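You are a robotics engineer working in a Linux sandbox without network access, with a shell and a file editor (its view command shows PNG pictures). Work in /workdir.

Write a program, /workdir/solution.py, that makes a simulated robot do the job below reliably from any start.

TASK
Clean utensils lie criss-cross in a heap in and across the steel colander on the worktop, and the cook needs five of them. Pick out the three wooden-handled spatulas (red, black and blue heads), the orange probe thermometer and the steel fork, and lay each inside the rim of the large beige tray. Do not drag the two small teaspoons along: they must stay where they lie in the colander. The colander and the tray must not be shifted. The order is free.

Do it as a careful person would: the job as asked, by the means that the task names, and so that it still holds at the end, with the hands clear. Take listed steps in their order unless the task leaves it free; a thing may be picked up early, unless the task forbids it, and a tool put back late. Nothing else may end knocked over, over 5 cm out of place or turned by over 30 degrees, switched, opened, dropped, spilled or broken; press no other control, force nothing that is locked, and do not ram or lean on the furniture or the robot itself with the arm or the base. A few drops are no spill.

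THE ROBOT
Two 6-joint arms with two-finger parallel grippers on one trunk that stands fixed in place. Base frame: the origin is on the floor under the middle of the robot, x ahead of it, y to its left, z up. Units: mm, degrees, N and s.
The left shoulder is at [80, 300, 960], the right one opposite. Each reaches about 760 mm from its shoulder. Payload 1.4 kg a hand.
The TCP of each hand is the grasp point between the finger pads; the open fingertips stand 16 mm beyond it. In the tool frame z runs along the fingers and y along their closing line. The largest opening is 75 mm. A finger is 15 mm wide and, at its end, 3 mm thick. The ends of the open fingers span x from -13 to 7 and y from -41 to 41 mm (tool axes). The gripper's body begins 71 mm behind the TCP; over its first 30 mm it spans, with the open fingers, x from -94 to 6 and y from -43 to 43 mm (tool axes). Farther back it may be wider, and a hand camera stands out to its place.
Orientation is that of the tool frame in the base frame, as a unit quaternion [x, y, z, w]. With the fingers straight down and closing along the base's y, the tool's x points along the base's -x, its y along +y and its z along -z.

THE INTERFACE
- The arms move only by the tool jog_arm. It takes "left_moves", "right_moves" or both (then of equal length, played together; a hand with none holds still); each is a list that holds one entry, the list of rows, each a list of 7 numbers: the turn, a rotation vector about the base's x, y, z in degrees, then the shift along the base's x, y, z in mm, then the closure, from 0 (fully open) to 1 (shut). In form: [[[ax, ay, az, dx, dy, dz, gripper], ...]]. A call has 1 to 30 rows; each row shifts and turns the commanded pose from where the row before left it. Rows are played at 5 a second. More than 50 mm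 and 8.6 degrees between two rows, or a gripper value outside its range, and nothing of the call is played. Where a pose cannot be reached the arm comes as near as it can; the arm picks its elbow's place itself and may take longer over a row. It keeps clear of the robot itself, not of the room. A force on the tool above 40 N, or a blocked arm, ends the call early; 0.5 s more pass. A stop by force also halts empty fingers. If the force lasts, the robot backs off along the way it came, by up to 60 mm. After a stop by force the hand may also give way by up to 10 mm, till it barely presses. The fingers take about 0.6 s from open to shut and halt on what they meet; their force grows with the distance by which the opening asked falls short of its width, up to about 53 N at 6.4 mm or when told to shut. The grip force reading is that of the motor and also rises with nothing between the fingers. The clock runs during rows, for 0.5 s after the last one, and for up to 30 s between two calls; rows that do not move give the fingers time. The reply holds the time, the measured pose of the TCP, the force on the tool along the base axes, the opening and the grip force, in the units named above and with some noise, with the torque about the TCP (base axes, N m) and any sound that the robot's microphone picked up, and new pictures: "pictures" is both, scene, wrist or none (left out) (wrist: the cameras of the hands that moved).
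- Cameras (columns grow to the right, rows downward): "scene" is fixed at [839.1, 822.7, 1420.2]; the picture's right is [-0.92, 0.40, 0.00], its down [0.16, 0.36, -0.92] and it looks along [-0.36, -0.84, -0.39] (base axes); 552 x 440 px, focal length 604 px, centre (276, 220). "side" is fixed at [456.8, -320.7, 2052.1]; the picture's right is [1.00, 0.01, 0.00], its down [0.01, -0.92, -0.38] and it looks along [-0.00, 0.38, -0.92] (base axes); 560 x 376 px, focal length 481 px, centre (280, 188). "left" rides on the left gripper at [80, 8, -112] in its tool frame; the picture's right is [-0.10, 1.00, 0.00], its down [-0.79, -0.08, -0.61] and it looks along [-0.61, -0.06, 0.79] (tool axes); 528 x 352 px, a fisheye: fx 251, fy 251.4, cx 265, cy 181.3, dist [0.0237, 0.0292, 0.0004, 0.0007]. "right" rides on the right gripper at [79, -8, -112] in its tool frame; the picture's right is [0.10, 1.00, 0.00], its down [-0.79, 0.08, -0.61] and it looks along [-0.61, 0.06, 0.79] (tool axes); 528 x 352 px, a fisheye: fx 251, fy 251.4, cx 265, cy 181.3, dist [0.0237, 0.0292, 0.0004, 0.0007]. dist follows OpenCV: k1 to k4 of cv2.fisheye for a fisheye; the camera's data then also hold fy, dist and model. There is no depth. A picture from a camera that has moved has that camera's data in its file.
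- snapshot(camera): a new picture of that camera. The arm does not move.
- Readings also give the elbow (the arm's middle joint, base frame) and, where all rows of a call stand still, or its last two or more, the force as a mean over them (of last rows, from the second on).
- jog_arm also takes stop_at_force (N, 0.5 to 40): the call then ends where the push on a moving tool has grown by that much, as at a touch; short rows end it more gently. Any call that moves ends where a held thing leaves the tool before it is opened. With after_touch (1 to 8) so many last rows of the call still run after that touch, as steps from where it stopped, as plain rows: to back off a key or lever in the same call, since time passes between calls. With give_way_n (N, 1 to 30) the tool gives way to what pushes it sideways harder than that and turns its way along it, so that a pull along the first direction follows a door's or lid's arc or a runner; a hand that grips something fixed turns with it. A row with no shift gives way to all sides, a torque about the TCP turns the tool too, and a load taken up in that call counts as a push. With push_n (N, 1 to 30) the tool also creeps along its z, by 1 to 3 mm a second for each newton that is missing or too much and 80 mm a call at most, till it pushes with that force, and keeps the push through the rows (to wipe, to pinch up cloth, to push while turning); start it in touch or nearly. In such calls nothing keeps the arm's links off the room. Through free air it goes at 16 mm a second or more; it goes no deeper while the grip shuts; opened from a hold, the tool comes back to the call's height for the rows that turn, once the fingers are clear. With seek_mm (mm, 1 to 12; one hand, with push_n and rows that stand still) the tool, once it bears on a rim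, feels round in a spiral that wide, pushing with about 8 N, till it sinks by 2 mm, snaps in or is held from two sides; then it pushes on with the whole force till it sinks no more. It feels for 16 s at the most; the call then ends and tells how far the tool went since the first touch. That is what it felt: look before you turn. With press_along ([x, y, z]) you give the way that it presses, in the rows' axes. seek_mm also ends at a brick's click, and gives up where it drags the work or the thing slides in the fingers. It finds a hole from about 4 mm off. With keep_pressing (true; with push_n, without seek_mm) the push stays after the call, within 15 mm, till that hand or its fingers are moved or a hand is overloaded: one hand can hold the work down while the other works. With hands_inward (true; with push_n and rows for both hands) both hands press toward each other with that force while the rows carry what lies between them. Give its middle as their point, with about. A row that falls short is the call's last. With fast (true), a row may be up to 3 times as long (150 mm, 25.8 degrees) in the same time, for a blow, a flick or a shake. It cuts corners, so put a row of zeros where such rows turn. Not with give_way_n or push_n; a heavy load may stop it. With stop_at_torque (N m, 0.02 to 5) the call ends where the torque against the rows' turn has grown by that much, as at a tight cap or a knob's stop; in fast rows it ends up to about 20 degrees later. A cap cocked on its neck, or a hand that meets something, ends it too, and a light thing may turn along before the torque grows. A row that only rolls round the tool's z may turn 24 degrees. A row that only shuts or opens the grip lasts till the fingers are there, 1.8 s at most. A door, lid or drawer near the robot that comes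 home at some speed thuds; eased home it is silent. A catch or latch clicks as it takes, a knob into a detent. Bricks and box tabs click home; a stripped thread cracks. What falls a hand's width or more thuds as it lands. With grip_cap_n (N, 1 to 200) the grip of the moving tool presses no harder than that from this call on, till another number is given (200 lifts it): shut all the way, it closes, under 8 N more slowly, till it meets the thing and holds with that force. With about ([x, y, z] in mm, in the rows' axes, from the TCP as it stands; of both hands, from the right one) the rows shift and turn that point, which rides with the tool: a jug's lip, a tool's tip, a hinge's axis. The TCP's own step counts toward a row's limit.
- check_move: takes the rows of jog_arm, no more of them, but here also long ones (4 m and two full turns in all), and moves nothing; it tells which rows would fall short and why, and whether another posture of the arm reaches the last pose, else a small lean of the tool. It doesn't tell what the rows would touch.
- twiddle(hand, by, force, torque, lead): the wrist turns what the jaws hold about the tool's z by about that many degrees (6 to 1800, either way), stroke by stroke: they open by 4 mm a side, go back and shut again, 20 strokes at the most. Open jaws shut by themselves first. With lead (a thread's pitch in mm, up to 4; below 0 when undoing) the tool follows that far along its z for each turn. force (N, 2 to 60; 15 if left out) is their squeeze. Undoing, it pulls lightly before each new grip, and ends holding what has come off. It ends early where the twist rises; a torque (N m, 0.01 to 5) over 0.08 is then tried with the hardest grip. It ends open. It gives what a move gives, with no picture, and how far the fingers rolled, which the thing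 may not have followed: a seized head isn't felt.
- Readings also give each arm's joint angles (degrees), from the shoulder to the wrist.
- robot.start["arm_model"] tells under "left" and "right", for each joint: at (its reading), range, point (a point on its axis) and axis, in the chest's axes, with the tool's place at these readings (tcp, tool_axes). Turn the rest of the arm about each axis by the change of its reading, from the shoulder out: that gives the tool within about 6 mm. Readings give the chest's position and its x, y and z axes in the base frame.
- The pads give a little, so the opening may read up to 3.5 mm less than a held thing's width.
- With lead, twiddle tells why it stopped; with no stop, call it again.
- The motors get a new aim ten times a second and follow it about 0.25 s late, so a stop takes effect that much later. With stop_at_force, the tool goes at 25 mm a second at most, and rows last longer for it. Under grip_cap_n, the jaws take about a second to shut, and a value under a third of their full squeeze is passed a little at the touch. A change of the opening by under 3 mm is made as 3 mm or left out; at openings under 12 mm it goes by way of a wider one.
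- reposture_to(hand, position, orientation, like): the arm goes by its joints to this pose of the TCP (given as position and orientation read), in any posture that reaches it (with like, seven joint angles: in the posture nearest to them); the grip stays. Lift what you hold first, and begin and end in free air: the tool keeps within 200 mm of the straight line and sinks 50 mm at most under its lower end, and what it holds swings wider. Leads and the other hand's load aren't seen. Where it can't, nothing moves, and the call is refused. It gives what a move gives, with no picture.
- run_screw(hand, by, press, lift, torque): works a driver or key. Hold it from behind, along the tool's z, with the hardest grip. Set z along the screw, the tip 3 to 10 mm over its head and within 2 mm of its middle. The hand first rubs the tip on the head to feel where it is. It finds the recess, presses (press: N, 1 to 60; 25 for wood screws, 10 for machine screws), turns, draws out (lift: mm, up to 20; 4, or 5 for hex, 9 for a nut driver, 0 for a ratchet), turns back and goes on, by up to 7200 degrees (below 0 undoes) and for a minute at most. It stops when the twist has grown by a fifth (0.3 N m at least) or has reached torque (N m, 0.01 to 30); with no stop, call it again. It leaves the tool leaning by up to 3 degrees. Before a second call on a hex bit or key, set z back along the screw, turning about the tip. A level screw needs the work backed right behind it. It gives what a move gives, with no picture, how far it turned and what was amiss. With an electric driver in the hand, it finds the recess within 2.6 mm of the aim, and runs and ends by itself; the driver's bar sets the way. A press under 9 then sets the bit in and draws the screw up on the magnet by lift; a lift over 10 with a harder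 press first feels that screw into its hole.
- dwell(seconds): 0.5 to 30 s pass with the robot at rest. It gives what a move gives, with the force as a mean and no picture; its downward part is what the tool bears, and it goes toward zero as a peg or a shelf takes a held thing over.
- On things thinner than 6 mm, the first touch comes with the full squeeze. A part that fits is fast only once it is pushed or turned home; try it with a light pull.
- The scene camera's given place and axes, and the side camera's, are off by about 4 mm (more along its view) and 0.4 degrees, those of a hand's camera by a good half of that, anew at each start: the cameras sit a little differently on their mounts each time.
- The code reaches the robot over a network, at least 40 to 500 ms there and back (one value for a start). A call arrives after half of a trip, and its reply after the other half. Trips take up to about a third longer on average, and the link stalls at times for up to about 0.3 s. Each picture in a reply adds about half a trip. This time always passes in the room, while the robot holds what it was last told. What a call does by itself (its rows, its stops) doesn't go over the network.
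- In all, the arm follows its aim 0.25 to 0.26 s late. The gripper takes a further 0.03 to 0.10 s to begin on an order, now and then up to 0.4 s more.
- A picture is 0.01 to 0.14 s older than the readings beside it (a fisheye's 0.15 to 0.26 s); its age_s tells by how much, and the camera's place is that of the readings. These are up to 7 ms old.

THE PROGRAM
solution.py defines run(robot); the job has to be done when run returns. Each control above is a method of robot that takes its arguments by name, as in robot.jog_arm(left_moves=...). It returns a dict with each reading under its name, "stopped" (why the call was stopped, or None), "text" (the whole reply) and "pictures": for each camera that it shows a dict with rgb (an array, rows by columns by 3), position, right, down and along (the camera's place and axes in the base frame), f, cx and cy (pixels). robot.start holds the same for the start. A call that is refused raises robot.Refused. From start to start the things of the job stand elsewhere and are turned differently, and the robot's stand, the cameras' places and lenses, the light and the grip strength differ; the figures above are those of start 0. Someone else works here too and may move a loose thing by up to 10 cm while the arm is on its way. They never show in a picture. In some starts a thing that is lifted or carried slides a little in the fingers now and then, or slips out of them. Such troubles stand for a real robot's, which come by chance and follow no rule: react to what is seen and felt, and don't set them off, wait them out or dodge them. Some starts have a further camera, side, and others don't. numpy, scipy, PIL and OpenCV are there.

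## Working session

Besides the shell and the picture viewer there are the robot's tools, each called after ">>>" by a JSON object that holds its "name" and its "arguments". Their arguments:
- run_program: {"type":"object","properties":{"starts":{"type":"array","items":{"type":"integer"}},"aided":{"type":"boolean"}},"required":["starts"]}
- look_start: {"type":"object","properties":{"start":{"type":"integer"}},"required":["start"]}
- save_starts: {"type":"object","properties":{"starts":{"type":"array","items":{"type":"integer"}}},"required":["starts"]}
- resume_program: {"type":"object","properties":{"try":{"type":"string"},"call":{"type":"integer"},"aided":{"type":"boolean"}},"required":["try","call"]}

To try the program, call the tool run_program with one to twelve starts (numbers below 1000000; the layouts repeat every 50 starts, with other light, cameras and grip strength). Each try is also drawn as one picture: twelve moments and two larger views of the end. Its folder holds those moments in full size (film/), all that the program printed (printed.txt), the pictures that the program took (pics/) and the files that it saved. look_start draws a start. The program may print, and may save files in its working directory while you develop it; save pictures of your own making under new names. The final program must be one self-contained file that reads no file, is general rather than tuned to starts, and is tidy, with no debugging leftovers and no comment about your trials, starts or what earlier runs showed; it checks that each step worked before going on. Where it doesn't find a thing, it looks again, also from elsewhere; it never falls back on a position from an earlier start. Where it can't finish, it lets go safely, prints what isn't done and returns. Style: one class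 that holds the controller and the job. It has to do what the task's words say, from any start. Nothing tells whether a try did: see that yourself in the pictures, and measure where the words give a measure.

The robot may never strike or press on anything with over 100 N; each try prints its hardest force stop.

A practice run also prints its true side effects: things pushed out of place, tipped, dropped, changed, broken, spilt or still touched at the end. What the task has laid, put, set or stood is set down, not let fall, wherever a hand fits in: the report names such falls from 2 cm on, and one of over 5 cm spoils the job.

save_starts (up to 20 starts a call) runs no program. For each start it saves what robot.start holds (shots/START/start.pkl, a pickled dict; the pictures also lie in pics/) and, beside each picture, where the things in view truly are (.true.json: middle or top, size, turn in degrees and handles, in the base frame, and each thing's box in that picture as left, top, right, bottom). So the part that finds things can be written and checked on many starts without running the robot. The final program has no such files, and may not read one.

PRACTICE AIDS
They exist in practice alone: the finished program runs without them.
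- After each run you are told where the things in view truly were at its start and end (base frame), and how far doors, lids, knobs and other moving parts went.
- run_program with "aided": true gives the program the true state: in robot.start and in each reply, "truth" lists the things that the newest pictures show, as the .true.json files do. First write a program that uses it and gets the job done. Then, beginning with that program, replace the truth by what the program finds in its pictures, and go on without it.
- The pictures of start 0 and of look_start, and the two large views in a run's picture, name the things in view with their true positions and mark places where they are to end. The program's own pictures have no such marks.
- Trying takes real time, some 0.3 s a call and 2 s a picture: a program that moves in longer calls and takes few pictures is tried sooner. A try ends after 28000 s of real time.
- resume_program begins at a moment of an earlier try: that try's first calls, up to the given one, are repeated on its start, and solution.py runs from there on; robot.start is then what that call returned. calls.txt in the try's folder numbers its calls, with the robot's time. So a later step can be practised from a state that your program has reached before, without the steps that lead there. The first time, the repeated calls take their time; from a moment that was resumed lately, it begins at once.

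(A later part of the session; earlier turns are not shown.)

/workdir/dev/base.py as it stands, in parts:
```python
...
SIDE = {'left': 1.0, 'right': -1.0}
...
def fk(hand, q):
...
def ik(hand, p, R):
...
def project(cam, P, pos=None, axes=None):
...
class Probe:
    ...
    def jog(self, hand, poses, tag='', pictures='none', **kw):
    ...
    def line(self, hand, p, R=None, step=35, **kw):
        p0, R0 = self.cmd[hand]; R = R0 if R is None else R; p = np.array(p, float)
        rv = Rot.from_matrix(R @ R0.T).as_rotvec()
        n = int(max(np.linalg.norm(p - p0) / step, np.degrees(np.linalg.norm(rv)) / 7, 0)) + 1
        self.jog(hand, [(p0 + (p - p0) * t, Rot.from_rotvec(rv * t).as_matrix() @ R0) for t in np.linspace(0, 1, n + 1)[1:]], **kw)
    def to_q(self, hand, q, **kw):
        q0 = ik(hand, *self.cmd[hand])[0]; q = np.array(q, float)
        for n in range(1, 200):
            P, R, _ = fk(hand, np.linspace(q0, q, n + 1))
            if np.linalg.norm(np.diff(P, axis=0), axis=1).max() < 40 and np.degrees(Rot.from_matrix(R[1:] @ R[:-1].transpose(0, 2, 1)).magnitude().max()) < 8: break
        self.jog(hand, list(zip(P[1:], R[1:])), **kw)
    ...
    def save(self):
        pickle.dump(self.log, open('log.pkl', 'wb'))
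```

View /workdir/dev/v.png

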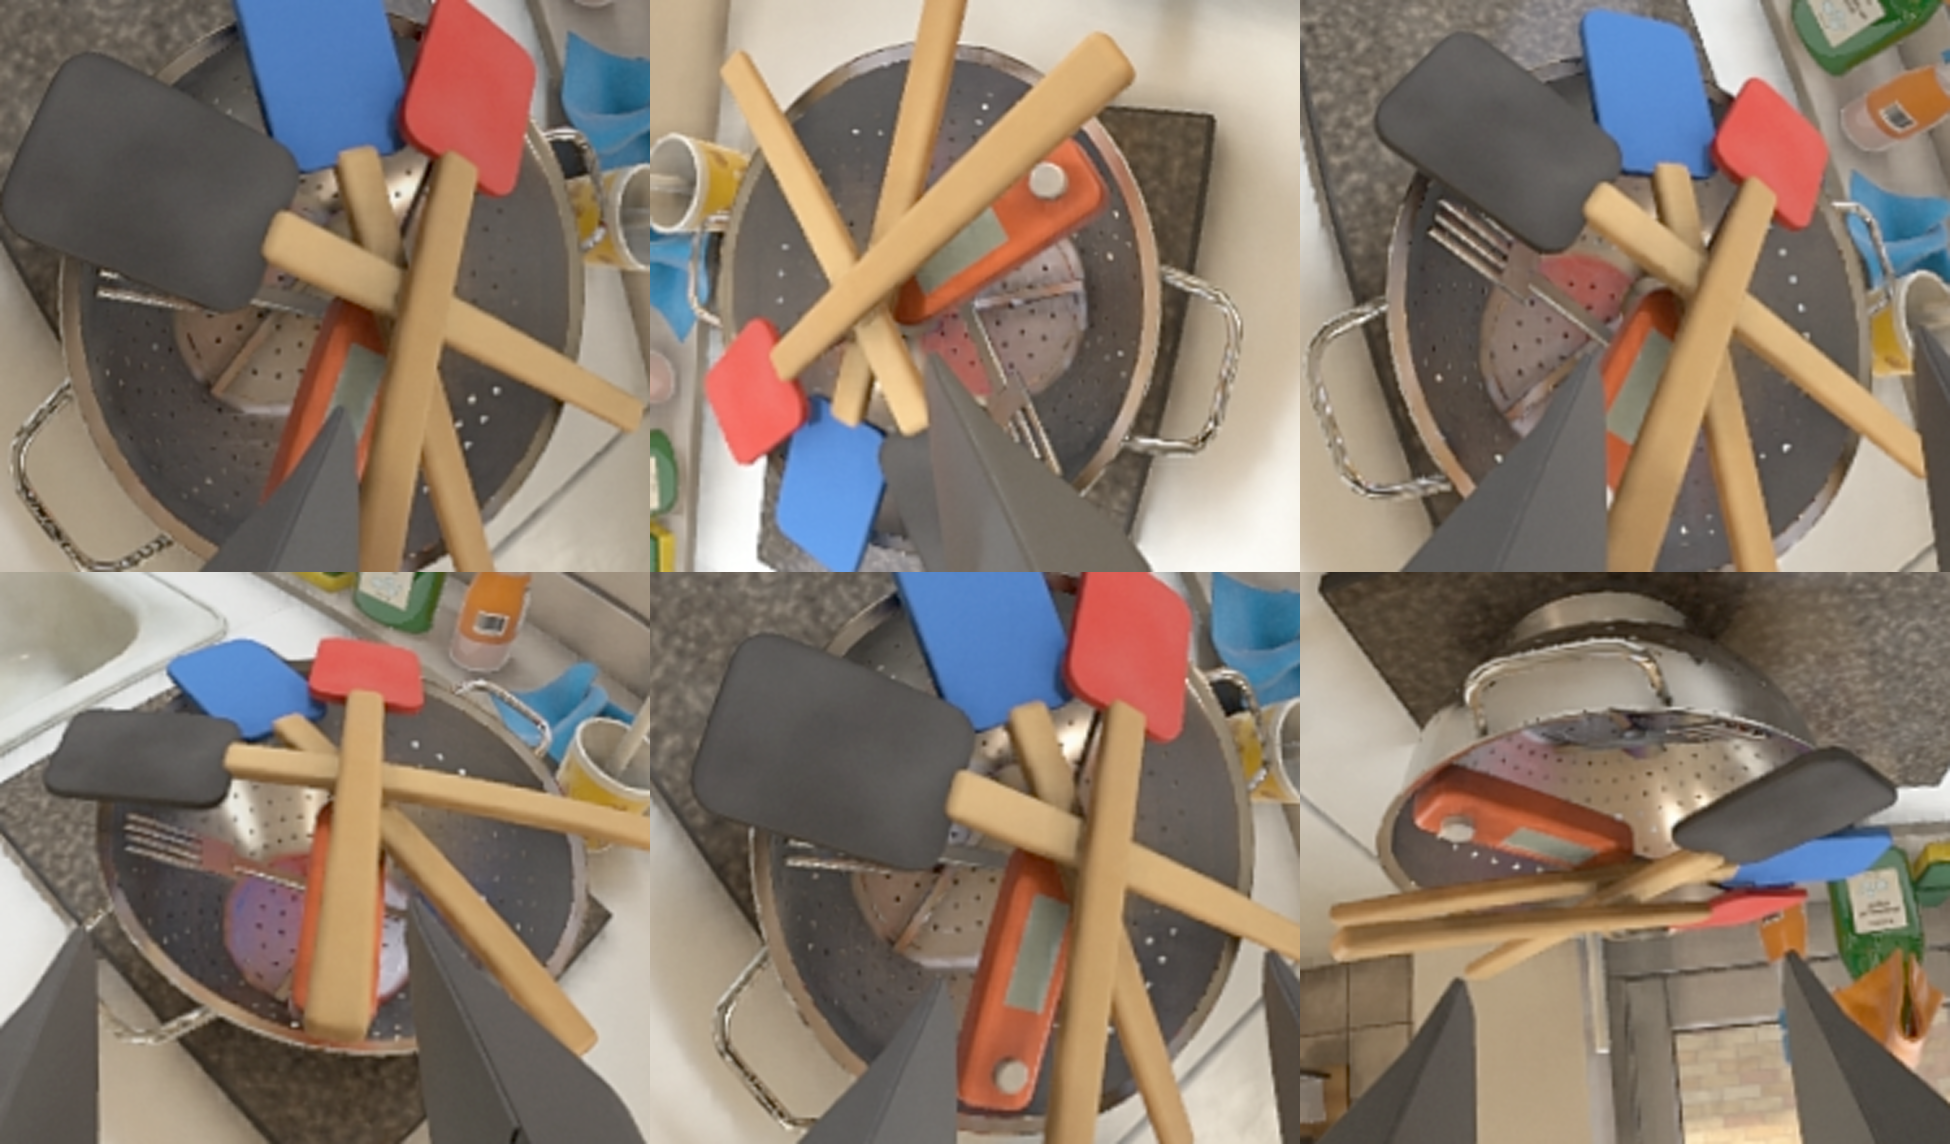

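View /workdir/dev/v2.png

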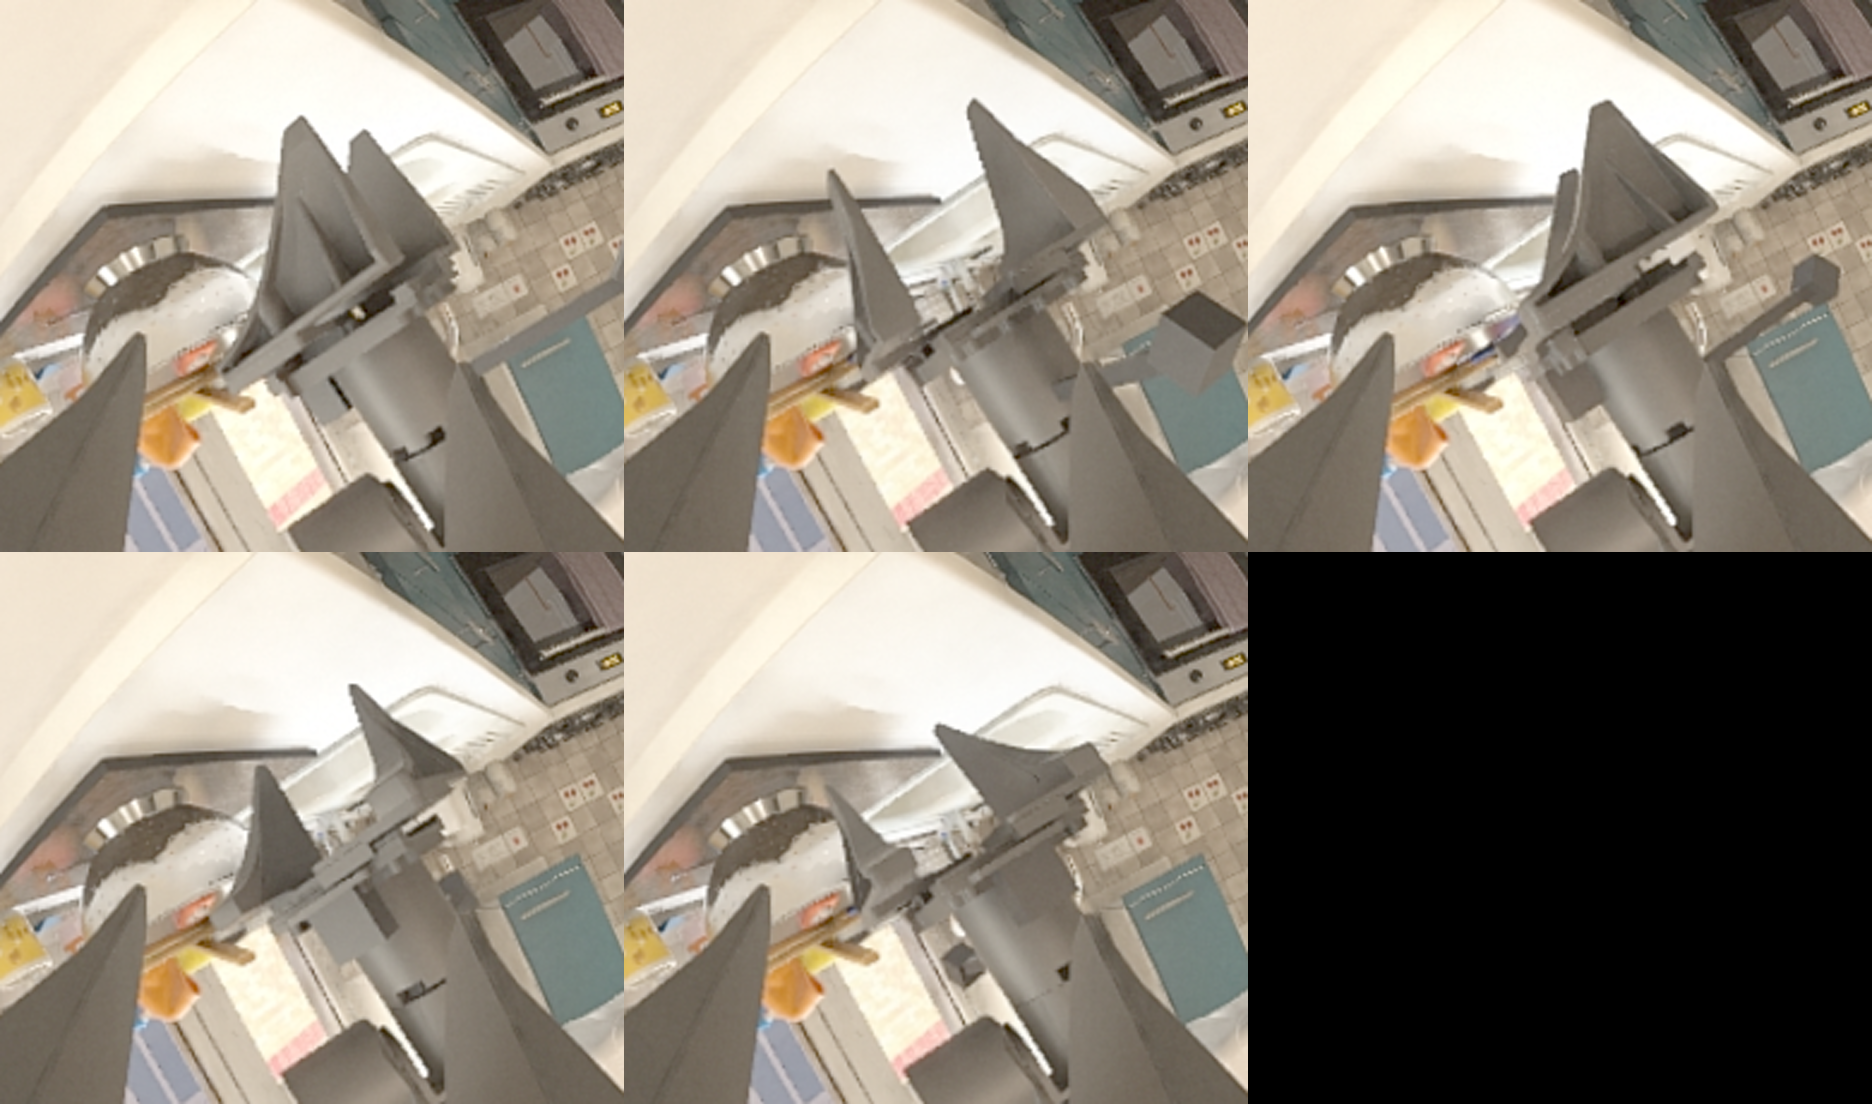

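```bash
cd /workdir && python3 - <<'E'
import pickle
L=pickle.load(open('/workdir/runs/004_start0/log.pkl','rb'))
t=L[5][2]['truth']; print(type(t), len(t)); print(t if isinstance(t,dict) else t[:3])
print(L[-1][2].keys())
print({k:v for k,v in L[5][2]['pictures']['left'].items() if k!='rgb'})
E
cat dev/base.py > solution.py && cat >> solution.py <<'E'

CP={'left':np.array([80,8,-112.]),'right':np.array([79,-8,-112.])}
CA={'left':np.stack([[-0.10,1,0],[-0.79,-0.08,-0.61],[-0.61,-0.06,0.79]],-1),'right':np.stack([[0.10,1,0],[-0.79,0.08,-0.61],[-0.61,0.06,0.79]],-1)}
def views(hand, T, n, rng, dmax, zmin):
    q=rng.uniform([-30,-30,15,-40,20,-112],[70,90,150,84,160,112],(400000,6))
    p,R,J=fk(hand,q); cp=p+R@CP[hand]; ca=R@CA[hand]
    c=np.einsum('nij,ni->nj',ca,T-cp); d=np.linalg.norm(c,axis=1)
    ax=np.degrees(np.arctan2(c[:,0],c[:,2])); ay=np.degrees(np.arctan2(c[:,1],c[:,2]))
    ok=(p[:,2]>zmin)&(cp[:,2]>zmin+10)&(J[:,3,2]>zmin+50)&(abs(ax)<25)&(ay<-8)&(ay>-25)&(d<dmax)&(ik(hand,p,R)[1]>4)&(cp[:,2]-T[2]>0.45*d)&(p[:,1]*SIDE[hand]>-120)&(p[:,0]>250)&(cp[:,0]>200)
    q=q[ok][:n]; out=[]; cur=np.array([0,-5,60,70,90,0.]); q=list(q)
    while q:
        i=int(np.argmin([np.linalg.norm((a-cur)*[2,2,2,1,1,1]) for a in q])); cur=q.pop(i); out.append(cur)
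    return out
def run(robot):
    b = Probe(robot); rng=np.random.default_rng(1)
    th={t['name']:t for t in robot.start['truth']}
    T=np.array(th['turner']['centre'])-[0,0,20]
    for hand,n,dm in (('left',22,380),('right',8,480)):
        p,R=b.cmd[hand]
        b.line(hand,[p[0]-20,p[1],1040])
        b.to_q(hand, [0, -15, 60, 70, 90, 0], tag='up')
        for q in views(hand,T,n,rng,dm,1185):
            b.to_q(hand,q,tag='go')
            b.jog(hand, [b.cmd[hand]], tag='still', pictures='wrist')
        b.to_q(hand, [-20, -15, 60, 70, 90, 0], tag='up')
    b.save()
E
```

```text
<class 'list'> 16
[{'name': 'silicone spatula', 'centre': [641.0, 259.0, 1085.0], 'size': [290.0, 60.0, 10.0], 'yaw': 40.0, 'tilt': 13, 'foot_top_z': [1047.0, 1123.0]}, {'name': 'serving tray', 'centre': [455.0, -88.0, 924.0], 'size': [350.0, 275.0, 28.0], 'yaw': 0.0, 'tilt': 0, 'foot_top_z': [910.0, 938.0]}, {'name': 'turner', 'centre': [646.0, 257.0, 1072.0], 'size': [290.0, 60.0, 10.0], 'yaw': 130.0, 'tilt': 3, 'foot_top_z': [1064.0, 1081.0]}]
dict_keys(['stopped', 'text', 'taken', 'truth', 'pictures'])
{'position': array([ 523.1,  320.7, 1275.6]), 'right': array([ 0.6644, -0.3046,  0.6825]), 'down': array([-0.5819, -0.7839,  0.2167]), 'along': array([ 0.469 , -0.5411, -0.698 ]), 'f': 251.0, 'cx': 265.0, 'cy': 181.3, 'fy': 251.4, 'dist': array([0.0237, 0.0292, 0.0004, 0.0007]), 'model': 'fisheye', 'age_s': 0.197}
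```

>>> {"name": "run_program", "arguments": {"starts": [12,102,205], "aided": true}}

```text
start 12: the program ran to its end; ended at 104 s after 66 calls; force stops 0; side effects: none; picture: runs/005_start12/film.png
truly, at the start (base frame, mm): silicone spatula middle [517.0, 160.0, 1084.0], turned 40.0 degrees; serving tray middle [505.0, -188.0, 924.0], turned 0.0 degrees; turner middle [521.0, 157.0, 1072.0], turned 130.0 degrees; dough scraper middle [517.0, 155.0, 1063.0], turned 80.0 degrees; probe thermometer middle [520.0, 161.0, 1048.0], turned 40.0 degrees; fork middle [498.0, 173.0, 996.0], turned 142.0 degrees; thermometer button middle [448.0, 101.0, 1059.0], slid to -0.0 (shut 0.0, open 4.0); colander middle [518.0, 160.0, 988.0], turned 0.0 degrees; teaspoon middle [520.0, 161.0, 953.0], turned 20.0 degrees; granite board middle [558.0, 228.0, 918.0], turned 0.0 degrees; dishwasher program dial middle [373.0, -425.0, 777.0], turned to 0.0 degrees (shut 0.0, open 240.0); dishwasher power button middle [382.0, -366.0, 771.0], slid to -0.0 (shut 0.0, open 2.0); washing machine program dial middle [431.0, 152.0, 776.0], turned to -0.0 degrees (shut 0.0, open 315.0); teaspoon middle [608.0, 160.0, 930.0], turned 110.0 degrees; washing machine soap drawer middle [522.0, 330.0, 770.0], slid to 0.0 (shut 0.0, open 200.0); dishwasher start button middle [382.0, -704.0, 771.0], slid to -0.0 (shut 0.0, open 2.0)
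truly, at the end (base frame, mm): silicone spatula middle [517.0, 160.0, 1084.0], turned 40.0 degrees; serving tray middle [505.0, -188.0, 924.0], turned 0.0 degrees; turner middle [521.0, 157.0, 1072.0], turned 130.0 degrees; dough scraper middle [517.0, 155.0, 1063.0], turned 80.0 degrees; probe thermometer middle [520.0, 161.0, 1048.0], turned 40.0 degrees; fork middle [498.0, 173.0, 996.0], turned 142.0 degrees; thermometer button middle [448.0, 101.0, 1059.0], slid to -0.0 (shut 0.0, open 4.0); colander middle [518.0, 160.0, 988.0], turned 0.0 degrees; teaspoon middle [520.0, 161.0, 953.0], turned 20.0 degrees
truly, parts that move: thermometer button slides from 0 (shut) to 4 (open) mm: -0 at the start, -0 to -0 on the way, -0 at the end; dishwasher program dial turns from 0 (shut) to 240 (open) degrees: 0 at the start, 0 to 0 on the way, 0 at the end; dishwasher power button slides from 0 (shut) to 2 (open) mm: -0 at the start, -0 to -0 on the way, -0 at the end; washing machine program dial turns from 0 (shut) to 315 (open) degrees: -0 at the start, -0 to -0 on the way, -0 at the end; washing machine soap drawer slides from 0 (shut) to 200 (open) mm: 0 at the start, 0 to 0 on the way, 0 at the end; dishwasher start button slides from 0 (shut) to 2 (open) mm: -0 at the start, -0 to -0 on the way, -0 at the end
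 [0.7 1.  1.6] [-0.1  0.3  0.1] F [1.2, -1.8, 4.1] None fk [-0.2  0.3  0.4]
go t 57.5 err [-0.8  1.   1.7] [ 0.1 -0.2 -0.2] F [-0.5, -0.7, -1.1] None fk [ 0.2 -0.3 -0.4]
still t 58.3 err [-0.8  1.   1.8] [ 0.1 -0.2 -0.2] F [-1.7, 0.4, -3.5] None fk [ 0.2 -0.3 -0.5]
go t 59.5 err [-0.1  0.8  4.1] [-0.  -0.5  0.4] F [-2.7, 4.4, -7.6] None fk [-0.2  0.  -0.1]
still t 60.4 err [-0.1  0.6  4.1] [ 0.  -0.5  0.3] F [-1.4, 3.1, -4.6] None fk [-0.2  0.2 -0.1]
go t 63.9 err [-0.9  4.8  3.3] [-0.7 -0.1  0.1] F [2.3, -3.6, 3.8] None fk [ 0.2  0.2 -0.2]
still t 64.8 err [-1.   4.4  3.1] [-0.7 -0.  -0. ] F [-1.0, 2.8, -2.0] None fk [-0.1 -0.1 -0. ]
up t 70.0 err [-0.8 -1.9 -1.9] [0.2 0.4 0.2] F [1.6, -1.3, 5.9] None fk [ 0.1 -0.1  0.1]
 t 70.8 err [ 9.9 -1.7 -4.7] [0. 0. 0.] F [2.7, -1.9, 2.0] None fk [-0.  -0.2  0.2]
up t 73.5 err [ 8.2 -2.9 -7.1] [-0.3  1.  -0.3] F [-1.5, -2.5, -7.3] None fk [-0.2  0.1 -0.2]
go t 77.1 err [ 6.5 -1.  -2.3] [-0.5 -0.6 -0.6] F [-7.7, -1.3, -7.6] None fk [-0.2  0.  -0.1]
still t 78.0 err [ 6.8 -1.  -2.4] [-0.5 -0.6 -0.6] F [-3.3, -1.0, -4.2] None fk [-0.   0.2 -0.1]
go t 80.0 err [ 10.3   2.3 -10.9] [-0.9  0.5  0. ] F [5.8, 4.0, 6.9] None fk [ 0.4 -0.3 -0.3]
still t 80.8 err [ 10.1   2.5 -11.1] [-0.9  0.6 -0.1] F [4.1, 2.6, 3.8] None fk [-0.4  0.3 -0.1]
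go t 82.4 err [ 8.8  1.5 -7.2] [-0.2  0.6 -0.5] F [4.8, 1.1, 5.4] None fk [-0.  -0.1  0.2]
still t 83.3 err [ 8.9  1.6 -7.3] [-0.2  0.7 -0.4] F [2.6, 1.5, 4.2] None fk [-0.1 -0.2  0.3]
go t 88.1 err [ 6.  -0.7  1.5] [ 0.9 -0.4  0.1] F [-0.2, -1.5, -0.1] None fk [-0.2  0.   0.3]
still t 88.9 err [ 6.  -0.6  1.4] [ 1.  -0.5  0.1] F [-1.7, -1.3, -2.2] None fk [ 0.1  0.3 -0.4]
go t 90.9 err [ 8.9  4.  -3.5] [ 0.5 -0.3  0.1] F [1.5, 3.1, 4.8] None fk [ 0.5 -0.1 -0.4]
still t 91.7 err [ 9.   3.9 -3.5] [ 0.4 -0.2  0.1] F [1.4, 2.4, 4.1] None fk [ 0.4 -0.  -0.4]
go t 93.3 err [ 7.9  0.1 -9.8] [-0.4  1.  -0. ] F [-0.1, -2.4, -4.0] None fk [ 0.1 -0.  -0.3]
still t 94.2 err [ 7.8  0.2 -9.7] [-0.4  1.  -0. ] F [0.7, -0.8, -1.7] None fk [-0.1 -0.6  0.2]
go t 95.7 err [ 7.5 -1.7  1.5] [ 0.4 -0.1  0.4] F [1.7, 2.8, 3.4] None fk [-0.1  0.   0.2]
still t 96.6 err [ 7.5 -1.6  1.2] [0.3 0.1 0.5] F [1.0, 0.4, 2.6] None fk [-0.1 -0.1  0.5]
go t 98.2 err [ 7.3  1.8 -0.1] [ 0.8 -0.5  0.4] F [-0.1, 2.0, 0.8] None fk [0.2 0.  0.3]
still t 99.1 err [ 7.4  1.8 -0.8] [ 0.7 -0.4  0.3] F [0.6, 0.4, 1.0] None fk [ 0.1 -0.4  0.2]
up t 103.8 err [11.4  0.8 -4.3] [-0.5  0.   0.4] F [2.7, 2.0, 1.8] None fk [ 0.3 -0.1  0.1]

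start 102: the program ran to its end; ended at 119 s after 67 calls; force stops 0; side effects: none; picture: runs/005_start102/film.png
truly, at the start (base frame, mm): silicone spatula middle [568.0, 91.0, 1085.0], turned 40.0 degrees; serving tray middle [505.0, -188.0, 924.0], turned 0.0 degrees; turner middle [573.0, 88.0, 1072.0], turned 130.0 degrees; dough scraper middle [569.0, 86.0, 1063.0], turned 80.0 degrees; probe thermometer middle [572.0, 92.0, 1048.0], turned 40.0 degrees; fork middle [550.0, 104.0, 996.0], turned 142.0 degrees; dishwasher program dial middle [373.0, -425.0, 777.0], turned to 0.0 degrees (shut 0.0, open 240.0); dishwasher power button middle [382.0, -366.0, 771.0], slid to -0.0 (shut 0.0, open 2.0); washing machine program dial middle [431.0, 152.0, 776.0], turned to -0.0 degrees (shut 0.0, open 315.0); thermometer button middle [500.0, 32.0, 1059.0], slid to -0.0 (shut 0.0, open 4.0); washing machine soap drawer middle [522.0, 330.0, 770.0], slid to 0.0 (shut 0.0, open 200.0); colander middle [570.0, 91.0, 988.0], turned 0.0 degrees; granite board middle [610.0, 159.0, 918.0], turned 0.0 degrees; teaspoon middle [572.0, 92.0, 953.0], turned 20.0 degrees; dishwasher start button middle [382.0, -704.0, 771.0], slid to -0.0 (shut 0.0, open 2.0); teaspoon middle [660.0, 91.0, 930.0], turned 110.0 degrees
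truly, at the end (base frame, mm): silicone spatula middle [592.0, 104.0, 1079.0], turned 42.0 degrees; serving tray middle [505.0, -188.0, 924.0], turned 0.0 degrees; turner middle [579.0, 85.0, 1072.0], turned 131.0 degrees; dough scraper middle [569.0, 86.0, 1063.0], turned 80.0 degrees; probe thermometer middle [572.0, 92.0, 1048.0], turned 40.0 degrees; fork middle [550.0, 104.0, 996.0], turned 142.0 degrees
truly, parts that move: dishwasher program dial turns from 0 (shut) to 240 (open) degrees: 0 at the start, 0 to 0 on the way, 0 at the end; dishwasher power button slides from 0 (shut) to 2 (open) mm: -0 at the start, -0 to -0 on the way, -0 at the end; washing machine program dial turns from 0 (shut) to 315 (open) degrees: -0 at the start, -0 to -0 on the way, -0 at the end; thermometer button slides from 0 (shut) to 4 (open) mm: -0 at the start, -0 to -0 on the way, -0 at the end; washing machine soap drawer slides from 0 (shut) to 200 (open) mm: 0 at the start, 0 to 0 on the way, 0 at the end; dishwasher start button slides from 0 (shut) to 2 (open) mm: -0 at the start, -0 to -0 on the way, -0 at the end; washing machine power button slides from 0 (shut) to 2 (open) mm: -0 at the start, -0 to -0 on the way, -0 at the end
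 63.5 err [ 8.7  1.4 -0.8] [ 0.6 -0.8  0.3] F [-0.2, 0.6, 1.3] None fk [ 0.   0.4 -0.1]
go t 64.9 err [ 12.8   0.3 -12. ] [0.5 1.  0. ] F [5.7, 0.9, 2.4] None fk [-0.1  0.3 -0.3]
still t 65.8 err [ 12.9   0.6 -12. ] [0.6 0.9 0.1] F [6.1, 1.8, 2.8] None fk [-0.2 -0.  -0.3]
go t 67.6 err [13.2  2.  -7.2] [0.7 0.6 0.5] F [-0.9, -1.2, -3.2] None fk [-0.4  0.2  0.1]
still t 68.6 err [12.9  1.5 -7. ] [0.7 0.6 0.5] F [2.4, 1.6, 2.1] None fk [-0.2  0.1 -0.1]
go t 77.1 err [ 7.5  0.8 -2.9] [-0.9  0.3 -0. ] F [-1.6, 5.1, -3.0] None fk [-0.   0.3  0.1]
still t 78.1 err [ 7.4  0.9 -2.8] [-0.7  0.2  0.1] F [-2.2, 4.3, -2.1] None fk [-0.3  0.   0.7]
up t 83.4 err [ 8.6 -0.4 -5.7] [ 0.4  0.4 -0.2] F [0.9, 0.6, 2.2] None fk [-0.1  0.2  0.2]
 t 84.4 err [12.4 -0.2 -5.2] [0. 0. 0.] F [3.0, -0.4, 1.2] None fk [0.4 0.2 0.3]
up t 87.2 err [ 12.1  -4.  -10.6] [-0.3  1.  -0.2] F [-0.3, -2.1, -5.1] None fk [-0.4 -0.1  0.1]
go t 90.7 err [11.5 -4.1 -3.6] [-0.5 -0.4 -0.6] F [-5.8, -1.8, -5.1] None fk [-0.1  0.  -0.2]
still t 91.6 err [11.5 -4.1 -3.6] [-0.5 -0.4 -0.6] F [-5.2, -2.0, -3.4] None fk [-0.1  0.  -0.2]
go t 93.2 err [12.9 -1.  -2.3] [ 0.  -0.2 -0. ] F [0.0, -1.2, -1.8] None fk [ 0.1 -0.5  0.2]
still t 94.1 err [12.8 -1.  -2.2] [ 0.  -0.2 -0. ] F [-1.0, -0.7, -0.1] None fk [ 0.2 -0.5  0.1]
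go t 96.3 err [10.6  0.7 -8.8] [-0.7  0.7 -0.2] F [6.5, 4.3, 7.1] None fk [ 0.3 -0.1  0. ]
still t 97.3 err [10.6  0.9 -9. ] [-0.9  0.8 -0.1] F [4.3, 2.3, 5.5] None fk [ 0.  -0.1  0.2]
go t 98.8 err [10.9  1.9 -4.2] [-0.2  0.4 -0.3] F [5.6, 4.6, 5.4] None fk [-0.2 -0.1  0.2]
still t 99.8 err [10.7  1.7 -5.2] [-0.3  0.4 -0.3] F [3.2, 3.9, 4.0] None fk [0.1 0.1 0.1]
go t 101.5 err [13.2 -0.3 -6.4] [-0.7  0.   0. ] F [3.5, 2.5, 5.0] None fk [ 0.1 -0.6 -0.1]
still t 102.5 err [13.2 -0.3 -6.4] [-0.7  0.   0. ] F [3.2, 2.2, 4.0] None fk [ 0.1 -0.6 -0.1]
go t 104.2 err [12.4  1.5 -3.4] [ 0.   0.2 -0.2] F [3.3, 2.5, 5.4] None fk [ 0.1 -0.3  0.2]
still t 105.2 err [11.6  1.4 -3.9] [-0.1  0.2 -0.3] F [1.8, 1.5, 1.2] None fk [ 0.2  0.3 -0.2]
go t 110.8 err [ 9.8 -0.7 -6.2] [0.3 0.2 0. ] F [-1.0, -3.4, -5.5] None fk [ 0.1 -0.4  0.2]
still t 111.8 err [ 9.7 -0.8 -6.4] [0.3 0.2 0. ] F [0.4, -2.1, -2.5] None fk [ 0.  -0.1  0. ]
go t 113.5 err [10.5 -2.7 -6.5] [0.6 0.1 0.1] F [-3.3, -7.0, -7.4] None fk [ 0.  -0.2 -0.1]
still t 114.5 err [10.4 -2.5 -6.5] [0.7 0.1 0.2] F [-1.3, -4.5, -4.6] None fk [ 0.1 -0.4 -0.1]
up t 118.9 err [11.7 -1.3 -3. ] [-0.3  0.  -0.1] F [2.3, 2.3, 4.6] None fk [-0.   0.3 -0. ]

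start 205: the program ran to its end; ended at 107 s after 66 calls; force stops 0; side effects: none; picture: runs/005_start205/film.png
truly, at the start (base frame, mm): silicone spatula middle [580.0, 209.0, 1085.0], turned 40.0 degrees; serving tray middle [455.0, -138.0, 924.0], turned 0.0 degrees; turner middle [585.0, 207.0, 1072.0], turned 130.0 degrees; dough scraper middle [581.0, 205.0, 1063.0], turned 80.0 degrees; probe thermometer middle [584.0, 211.0, 1048.0], turned 40.0 degrees; fork middle [562.0, 223.0, 996.0], turned 142.0 degrees; thermometer button middle [512.0, 151.0, 1059.0], slid to -0.0 (shut 0.0, open 4.0); washing machine program dial middle [381.0, 202.0, 776.0], turned to -0.0 degrees (shut 0.0, open 315.0); dishwasher program dial middle [323.0, -375.0, 777.0], turned to 0.0 degrees (shut 0.0, open 240.0); colander middle [582.0, 210.0, 988.0], turned 0.0 degrees; teaspoon middle [584.0, 211.0, 953.0], turned 20.0 degrees; dishwasher power button middle [332.0, -316.0, 771.0], slid to -0.0 (shut 0.0, open 2.0); washing machine soap drawer middle [472.0, 380.0, 770.0], slid to 0.0 (shut 0.0, open 200.0); dishwasher start button middle [332.0, -654.0, 771.0], slid to -0.0 (shut 0.0, open 2.0); granite board middle [622.0, 278.0, 918.0], turned 0.0 degrees; teaspoon middle [672.0, 210.0, 930.0], turned 110.0 degrees
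truly, at the end (base frame, mm): silicone spatula middle [580.0, 209.0, 1085.0], turned 40.0 degrees; serving tray middle [455.0, -138.0, 924.0], turned 0.0 degrees; turner middle [585.0, 207.0, 1072.0], turned 130.0 degrees; dough scraper middle [581.0, 205.0, 1063.0], turned 80.0 degrees; probe thermometer middle [584.0, 211.0, 1048.0], turned 40.0 degrees; fork middle [562.0, 223.0, 996.0], turned 142.0 degrees; thermometer button middle [512.0, 151.0, 1059.0], slid to -0.0 (shut 0.0, open 4.0)
truly, parts that move: thermometer button slides from 0 (shut) to 4 (open) mm: -0 at the start, -0 to -0 on the way, -0 at the end; washing machine program dial turns from 0 (shut) to 315 (open) degrees: -0 at the start, -0 to -0 on the way, -0 at the end; dishwasher program dial turns from 0 (shut) to 240 (open) degrees: 0 at the start, 0 to 0 on the way, 0 at the end; dishwasher power button slides from 0 (shut) to 2 (open) mm: -0 at the start, -0 to -0 on the way, -0 at the end; washing machine soap drawer slides from 0 (shut) to 200 (open) mm: 0 at the start, 0 to 0 on the way, 0 at the end; dishwasher start button slides from 0 (shut) to 2 (open) mm: -0 at the start, -0 to -0 on the way, -0 at the end
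5 -12.1] [0.2 0.7 0.2] F [-1.1, 2.1, -2.9] None fk [0.2 0.4 0. ]
go t 63.2 err [12.6 -0.9 -3.4] [-0.1 -0.3  0.4] F [2.8, -2.4, 1.4] None fk [-0.2 -0.   0.3]
still t 64.1 err [12.6 -1.  -3.5] [-0.1 -0.3  0.4] F [2.0, -1.7, 1.9] None fk [-0.2  0.1  0.4]
go t 65.5 err [10.3 -0.2 -5.9] [-0.4  0.7 -0.4] F [0.4, -4.5, 5.2] None fk [-0.1 -0.2  0.1]
still t 66.3 err [10.1 -0.7 -6. ] [-0.4  0.6 -0.6] F [2.5, -1.8, 2.4] None fk [-0.3 -0.1 -0.6]
go t 68.0 err [10.3 -0.5 -5.5] [-0.3  0.6 -0.1] F [1.0, -1.8, 2.6] None fk [-0.   0.3  0.4]
still t 68.9 err [10.5 -0.5 -5.2] [-0.2  0.5 -0.1] F [1.9, -1.2, 2.2] None fk [-0.1  0.3 -0.3]
up t 73.0 err [10.7 -0.7 -4.7] [ 0.4 -0.1 -0.1] F [0.5, -0.6, 0.5] None fk [-0.3  0.  -0.3]
 t 73.9 err [12.1 -1.2 -5.3] [ 0.  -0.  -0.1] F [3.5, -1.0, 1.7] None fk [-0.1 -0.1 -0. ]
up t 76.6 err [11.3 -0.8 -8.5] [-0.1  0.7 -0.2] F [0.1, -1.1, -1.1] None fk [ 0.2 -0.6 -0.1]
go t 80.0 err [ 7.2 -1.4  1. ] [-0.4 -0.6 -0.3] F [0.1, -1.3, 0.5] None fk [ 0.2 -0.  -0.9]
still t 80.9 err [ 7.1 -1.3  0.9] [-0.4 -0.6 -0.3] F [0.5, 0.1, 1.9] None fk [ 0.1  0.  -0.8]
go t 82.3 err [ 9.3 -2.7 -6. ] [-0.6  0.3 -0.6] F [-5.0, -3.1, -5.3] None fk [-0.3  0.   0.3]
still t 83.2 err [ 9.3 -2.7 -6. ] [-0.6  0.3 -0.6] F [-3.9, -2.6, -3.7] None fk [-0.3  0.   0.3]
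go t 84.6 err [15.7  1.9 -8.9] [-0.2  0.1 -0.5] F [5.8, 1.2, 3.1] None fk [ 0.   0.1 -0.2]
still t 85.5 err [15.6  1.7 -9.1] [-0.2  0.1 -0.5] F [3.5, 0.6, 2.5] None fk [-0.3  0.3 -0.1]
go t 87.3 err [ 8.9  0.3 -0.2] [-0.2 -0.2 -0.1] F [-5.5, -5.5, -7.3] None fk [-0.  -0.3 -0.2]
still t 88.2 err [ 8.4  0.6 -0. ] [-0.1 -0.2  0.1] F [-3.2, -2.8, -4.1] None fk [-0.3  0.3  0.1]
go t 92.7 err [10.4 -0.9 -2.6] [ 0.5 -0.3 -0.2] F [-4.6, -6.1, -8.3] None fk [ 0.  -0.1 -0.1]
still t 93.6 err [10.4 -1.1 -2.6] [ 0.5 -0.3 -0.2] F [-2.9, -3.0, -4.1] None fk [-0.1  0.3 -0.2]
go t 95.4 err [12.5  3.3 -8.2] [ 0.4  0.1 -0.2] F [0.7, -0.5, -2.2] None fk [-0.3 -0.1  0.2]
still t 96.3 err [12.4  3.3 -8.2] [ 0.4  0.1 -0.2] F [1.2, 0.8, 0.5] None fk [-0.2 -0.1  0.2]
go t 98.1 err [11.5  3.  -9.7] [-0.4  0.5  0.1] F [1.9, 0.3, 0.6] None fk [-0.   0.4 -0.4]
still t 99.0 err [11.6  2.9 -9.8] [-0.3  0.5 -0.1] F [1.8, 3.2, 2.8] None fk [-0.1  0.5 -0.3]
go t 101.0 err [ 8.6  0.  -4.9] [ 0.2  0.2 -0.1] F [1.7, 1.7, 2.1] None fk [-0.5  0.3  0.1]
still t 101.8 err [ 9.3 -0.9 -5. ] [ 0.3  0.3 -0.3] F [-2.8, -1.8, -1.2] None fk [ 0.4 -0.3 -0.7]
up t 106.7 err [12.7  1.9 -3.5] [-0.6 -0.5  0.2] F [2.1, -1.2, 4.1] None fk [ 0.  -0.1  0.2]
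```

```bash
cd /workdir && python3 - <<'E'
import pickle,numpy as np
L=pickle.load(open('/workdir/runs/005_start102/log.pkl','rb'))
for t,c,r in L:
    if t=='still':
        th={a['name']:a for a in r['truth']}
        print(r['time'],c[0],np.round(c[1]),[(th[n]['centre'],th[n]['yaw'],th[n]['tilt']) for n in ('silicone spatula','turner') if n in th])
E
```

```text
7.5 left [ 399.  126. 1197.] [([568.0, 91.0, 1085.0], 40.0, 13), ([573.0, 88.0, 1072.0], 130.0, 3)]
11.1 left [ 438.   91. 1235.] [([568.0, 91.0, 1085.0], 40.0, 13), ([573.0, 88.0, 1072.0], 130.0, 3)]
14.2 left [ 393.   99. 1210.] [([568.0, 91.0, 1085.0], 40.0, 13), ([573.0, 88.0, 1072.0], 130.0, 3)]
16.5 left [ 398.   58. 1202.] [([568.0, 91.0, 1085.0], 40.0, 13), ([573.0, 88.0, 1072.0], 130.0, 3)]
18.9 left [ 388.   74. 1210.] [([568.0, 91.0, 1085.0], 40.0, 13), ([573.0, 88.0, 1072.0], 130.0, 3)]
21.6 left [ 424.   -4. 1205.] [([568.0, 91.0, 1085.0], 40.0, 13), ([573.0, 88.0, 1072.0], 130.0, 3)]
25.9 left [ 382.  107. 1220.] [([568.0, 91.0, 1085.0], 40.0, 13), ([573.0, 88.0, 1072.0], 130.0, 3)]
28.5 left [ 474.  129. 1209.] [([568.0, 91.0, 1085.0], 40.0, 13), ([573.0, 88.0, 1072.0], 130.0, 3)]
30.8 left [ 477.  192. 1232.] [([568.0, 91.0, 1085.0], 40.0, 13), ([573.0, 88.0, 1072.0], 130.0, 3)]
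33.6 left [ 450.  158. 1190.] [([568.0, 91.0, 1085.0], 40.0, 13), ([573.0, 88.0, 1072.0], 130.0, 3)]
36.4 left [ 454.   97. 1209.] [([568.0, 91.0, 1085.0], 40.0, 13), ([573.0, 88.0, 1072.0], 130.0, 3)]
40.1 left [ 424.   13. 1196.] [([568.0, 91.0, 1085.0], 40.0, 13), ([573.0, 88.0, 1072.0], 130.0, 3)]
43.5 left [ 449.  119. 1198.] [([568.0, 91.0, 1085.0], 40.0, 13), ([573.0, 88.0, 1072.0], 130.0, 3)]
46.2 left [ 508.  184. 1214.] [([568.0, 91.0, 1085.0], 40.0, 13), ([573.0, 88.0, 1072.0], 130.0, 3)]
48.7 left [ 513.  233. 1219.] [([568.0, 91.0, 1085.0], 40.0, 13), ([573.0, 88.0, 1072.0], 130.0, 3)]
51.6 left [ 568.  174. 1192.] [([568.0, 91.0, 1085.0], 40.0, 13), ([573.0, 88.0, 1072.0], 130.0, 3)]
57.3 left [ 447.  229. 1188.] [([568.0, 91.0, 1085.0], 40.0, 13), ([573.0, 88.0, 1072.0], 130.0, 3)]
60.8 left [ 522.  192. 1221.] [([568.0, 91.0, 1085.0], 40.0, 13), ([573.0, 88.0, 1072.0], 130.0, 3)]
63.5 left [ 509.  180. 1189.] [([568.0, 91.0, 1085.0], 40.0, 13), ([573.0, 88.0, 1072.0], 130.0, 3)]
65.8 left [ 538.  240. 1189.] [([568.0, 91.0, 1085.0], 40.0, 13), ([573.0, 88.0, 1072.0], 130.0, 3)]
68.6 left [ 398.  185. 1197.] [([568.0, 91.0, 1085.0], 40.0, 13), ([573.0, 88.0, 1072.0], 130.0, 3)]
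78.1 left [ 467.   43. 1185.] [([592.0, 104.0, 1079.0], 42.0, 14), ([579.0, 85.0, 1072.0], 131.0, 3)]
91.6 right [ 488.  -35. 1200.] [([592.0, 104.0, 1079.0], 42.0, 14), ([579.0, 85.0, 1072.0], 131.0, 3)]
94.1 right [ 395.  -66. 1236.] [([592.0, 104.0, 1079.0], 42.0, 14), ([579.0, 85.0, 1072.0], 131.0, 3)]
97.3 right [ 398.   73. 1255.] [([592.0, 104.0, 1079.0], 42.0, 14), ([579.0, 85.0, 1072.0], 131.0, 3)]
99.8 right [ 415.   17. 1186.] [([592.0, 104.0, 1079.0], 42.0, 14), ([579.0, 85.0, 1072.0], 131.0, 3)]
102.5 right [ 409.  -36. 1265.] [([592.0, 104.0, 1079.0], 42.0, 14), ([579.0, 85.0, 1072.0], 131.0, 3)]
105.2 right [ 366. -103. 1239.] [([592.0, 104.0, 1079.0], 42.0, 14), ([579.0, 85.0, 1072.0], 131.0, 3)]
111.8 right [ 395.  -94. 1246.] [([592.0, 104.0, 1079.0], 42.0, 14), ([579.0, 85.0, 1072.0], 131.0, 3)]
114.5 right [ 407.   29. 1275.] [([592.0, 104.0, 1079.0], 42.0, 14), ([579.0, 85.0, 1072.0], 131.0, 3)]
```

```bash
cd /workdir && cat > dev/truth.py <<'E'
import json,glob,pickle
import numpy as np
from scipy.spatial.transform import Rotation as Rot
NAMES={'silicone spatula':'red','turner':'black','dough scraper':'blue','probe thermometer':'thermometer','fork':'fork','colander':'colander','serving tray':'tray'}
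def start(s):
    st=pickle.load(open(f'/workdir/shots/{s}/start.pkl','rb'))
    th={}
    for f in glob.glob(f'/workdir/shots/{s}/pics/*.true.json'):
        for t in json.load(open(f))['things']: th[t['name']]=t
    if 'colander' not in th:
        c=np.array(th['turner']['centre'])+[-3,3,-84]; th['colander']=dict(name='colander',centre=list(c),yaw=0,tilt=0)
    return st,poses(th.values())
def poses(things):
    out={}
    for t in things:
        n=NAMES.get(t['name'])
        if not n: continue
        pitch={'red':t['tilt'],'black':-1.3,'blue':-3.2,'thermometer':0.5 if t['tilt']<10 else -t['tilt'],'fork':-t['tilt']}.get(n,0)
        if t['tilt']==0: pitch=0
        out[n]=(np.array(t['centre'],float),Rot.from_euler('ZY',[t['yaw'],pitch],degrees=True).as_matrix())
    return out
E
python3 - <<'E'
import sys; sys.path.insert(0,'/workdir/dev')
from base import *
import truth
np.set_printoptions(precision=2,suppress=True,linewidth=170)
pts={'red':('red',[105,0,3]),'blue':('blue',[110,0,3]),'black':('black',[105,0,3]),'wood':('red',[-70,0,5]),'orange':('thermometer',[-75,-10,5]),'tray':('tray',[0,0,-12])}
D={k:[] for k in pts}
for s in range(50):
    st,P=truth.start(s)
    for cn in ('side','scene'):
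        cam=st['pictures'][cn]; im=cam['rgb'].astype(float)
        for k,(o,x) in pts.items():
            u,v=np.round(project(cam,P[o][0]+P[o][1]@x)).astype(int)
            if not(4<u<im.shape[1]-5 and 4<v<im.shape[0]-5): continue
            w=im[v-3:v+4,u-3:u+4].reshape(-1,3)
            if k in('wood','orange'): w=w[np.argsort(-(w[:,0]-w[:,2] if k=='wood' else w[:,0]-w[:,1]))[:10]]
            D[k].append(np.median(w,0))
img=np.full((900,1200,3),255,np.uint8)
for k,v in D.items():
    v=np.array(v); l=np.log(v+8); a=l[:,0]-l[:,1]; b=l[:,1]-l[:,2]
    print(k,len(v),'r-g',np.percentile(a,[5,25,50,75,95]),'g-b',np.percentile(b,[5,25,50,75,95]),'max',np.percentile(v.max(1),[5,50,95]))
    for c,x,y in zip(v,a,b): cv2.circle(img,(int(500+x*330),int(500-y*450)),5,tuple(float(t) for t in c[::-1]),-1)
cv2.line(img,(0,500),(1200,500),(0,0,0));cv2.line(img,(500,0),(500,900),(0,0,0))
cv2.imwrite('/workdir/dev/v.png',cv2.resize(img,None,fx=.7,fy=.7,interpolation=cv2.INTER_AREA))
E
```

```text
red 100 r-g [0.21 0.99 1.09 1.15 1.19] g-b [0.07 0.11 0.16 0.19 0.24] max [169.8  215.   254.05]
blue 100 r-g [-0.56 -0.51 -0.46 -0.36  0.08] g-b [-0.56 -0.5  -0.46 -0.42  0.09] max [ 77.45 164.5  217.05]
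black 100 r-g [0.02 0.05 0.07 0.1  0.15] g-b [0.02 0.05 0.09 0.11 0.17] max [ 45.8  63.  101.2]
wood 100 r-g [0.21 0.29 0.33 0.35 0.41] g-b [0.28 0.48 0.53 0.57 0.64] max [136.3 178.  227.6]
orange 100 r-g [0.34 0.73 0.85 0.91 0.98] g-b [0.19 0.41 0.53 0.6  0.69] max [130.93 177.25 222.03]
tray 100 r-g [0.06 0.1  0.12 0.16 0.41] g-b [0.1  0.15 0.18 0.21 0.49] max [123.5 182.  218. ]
```

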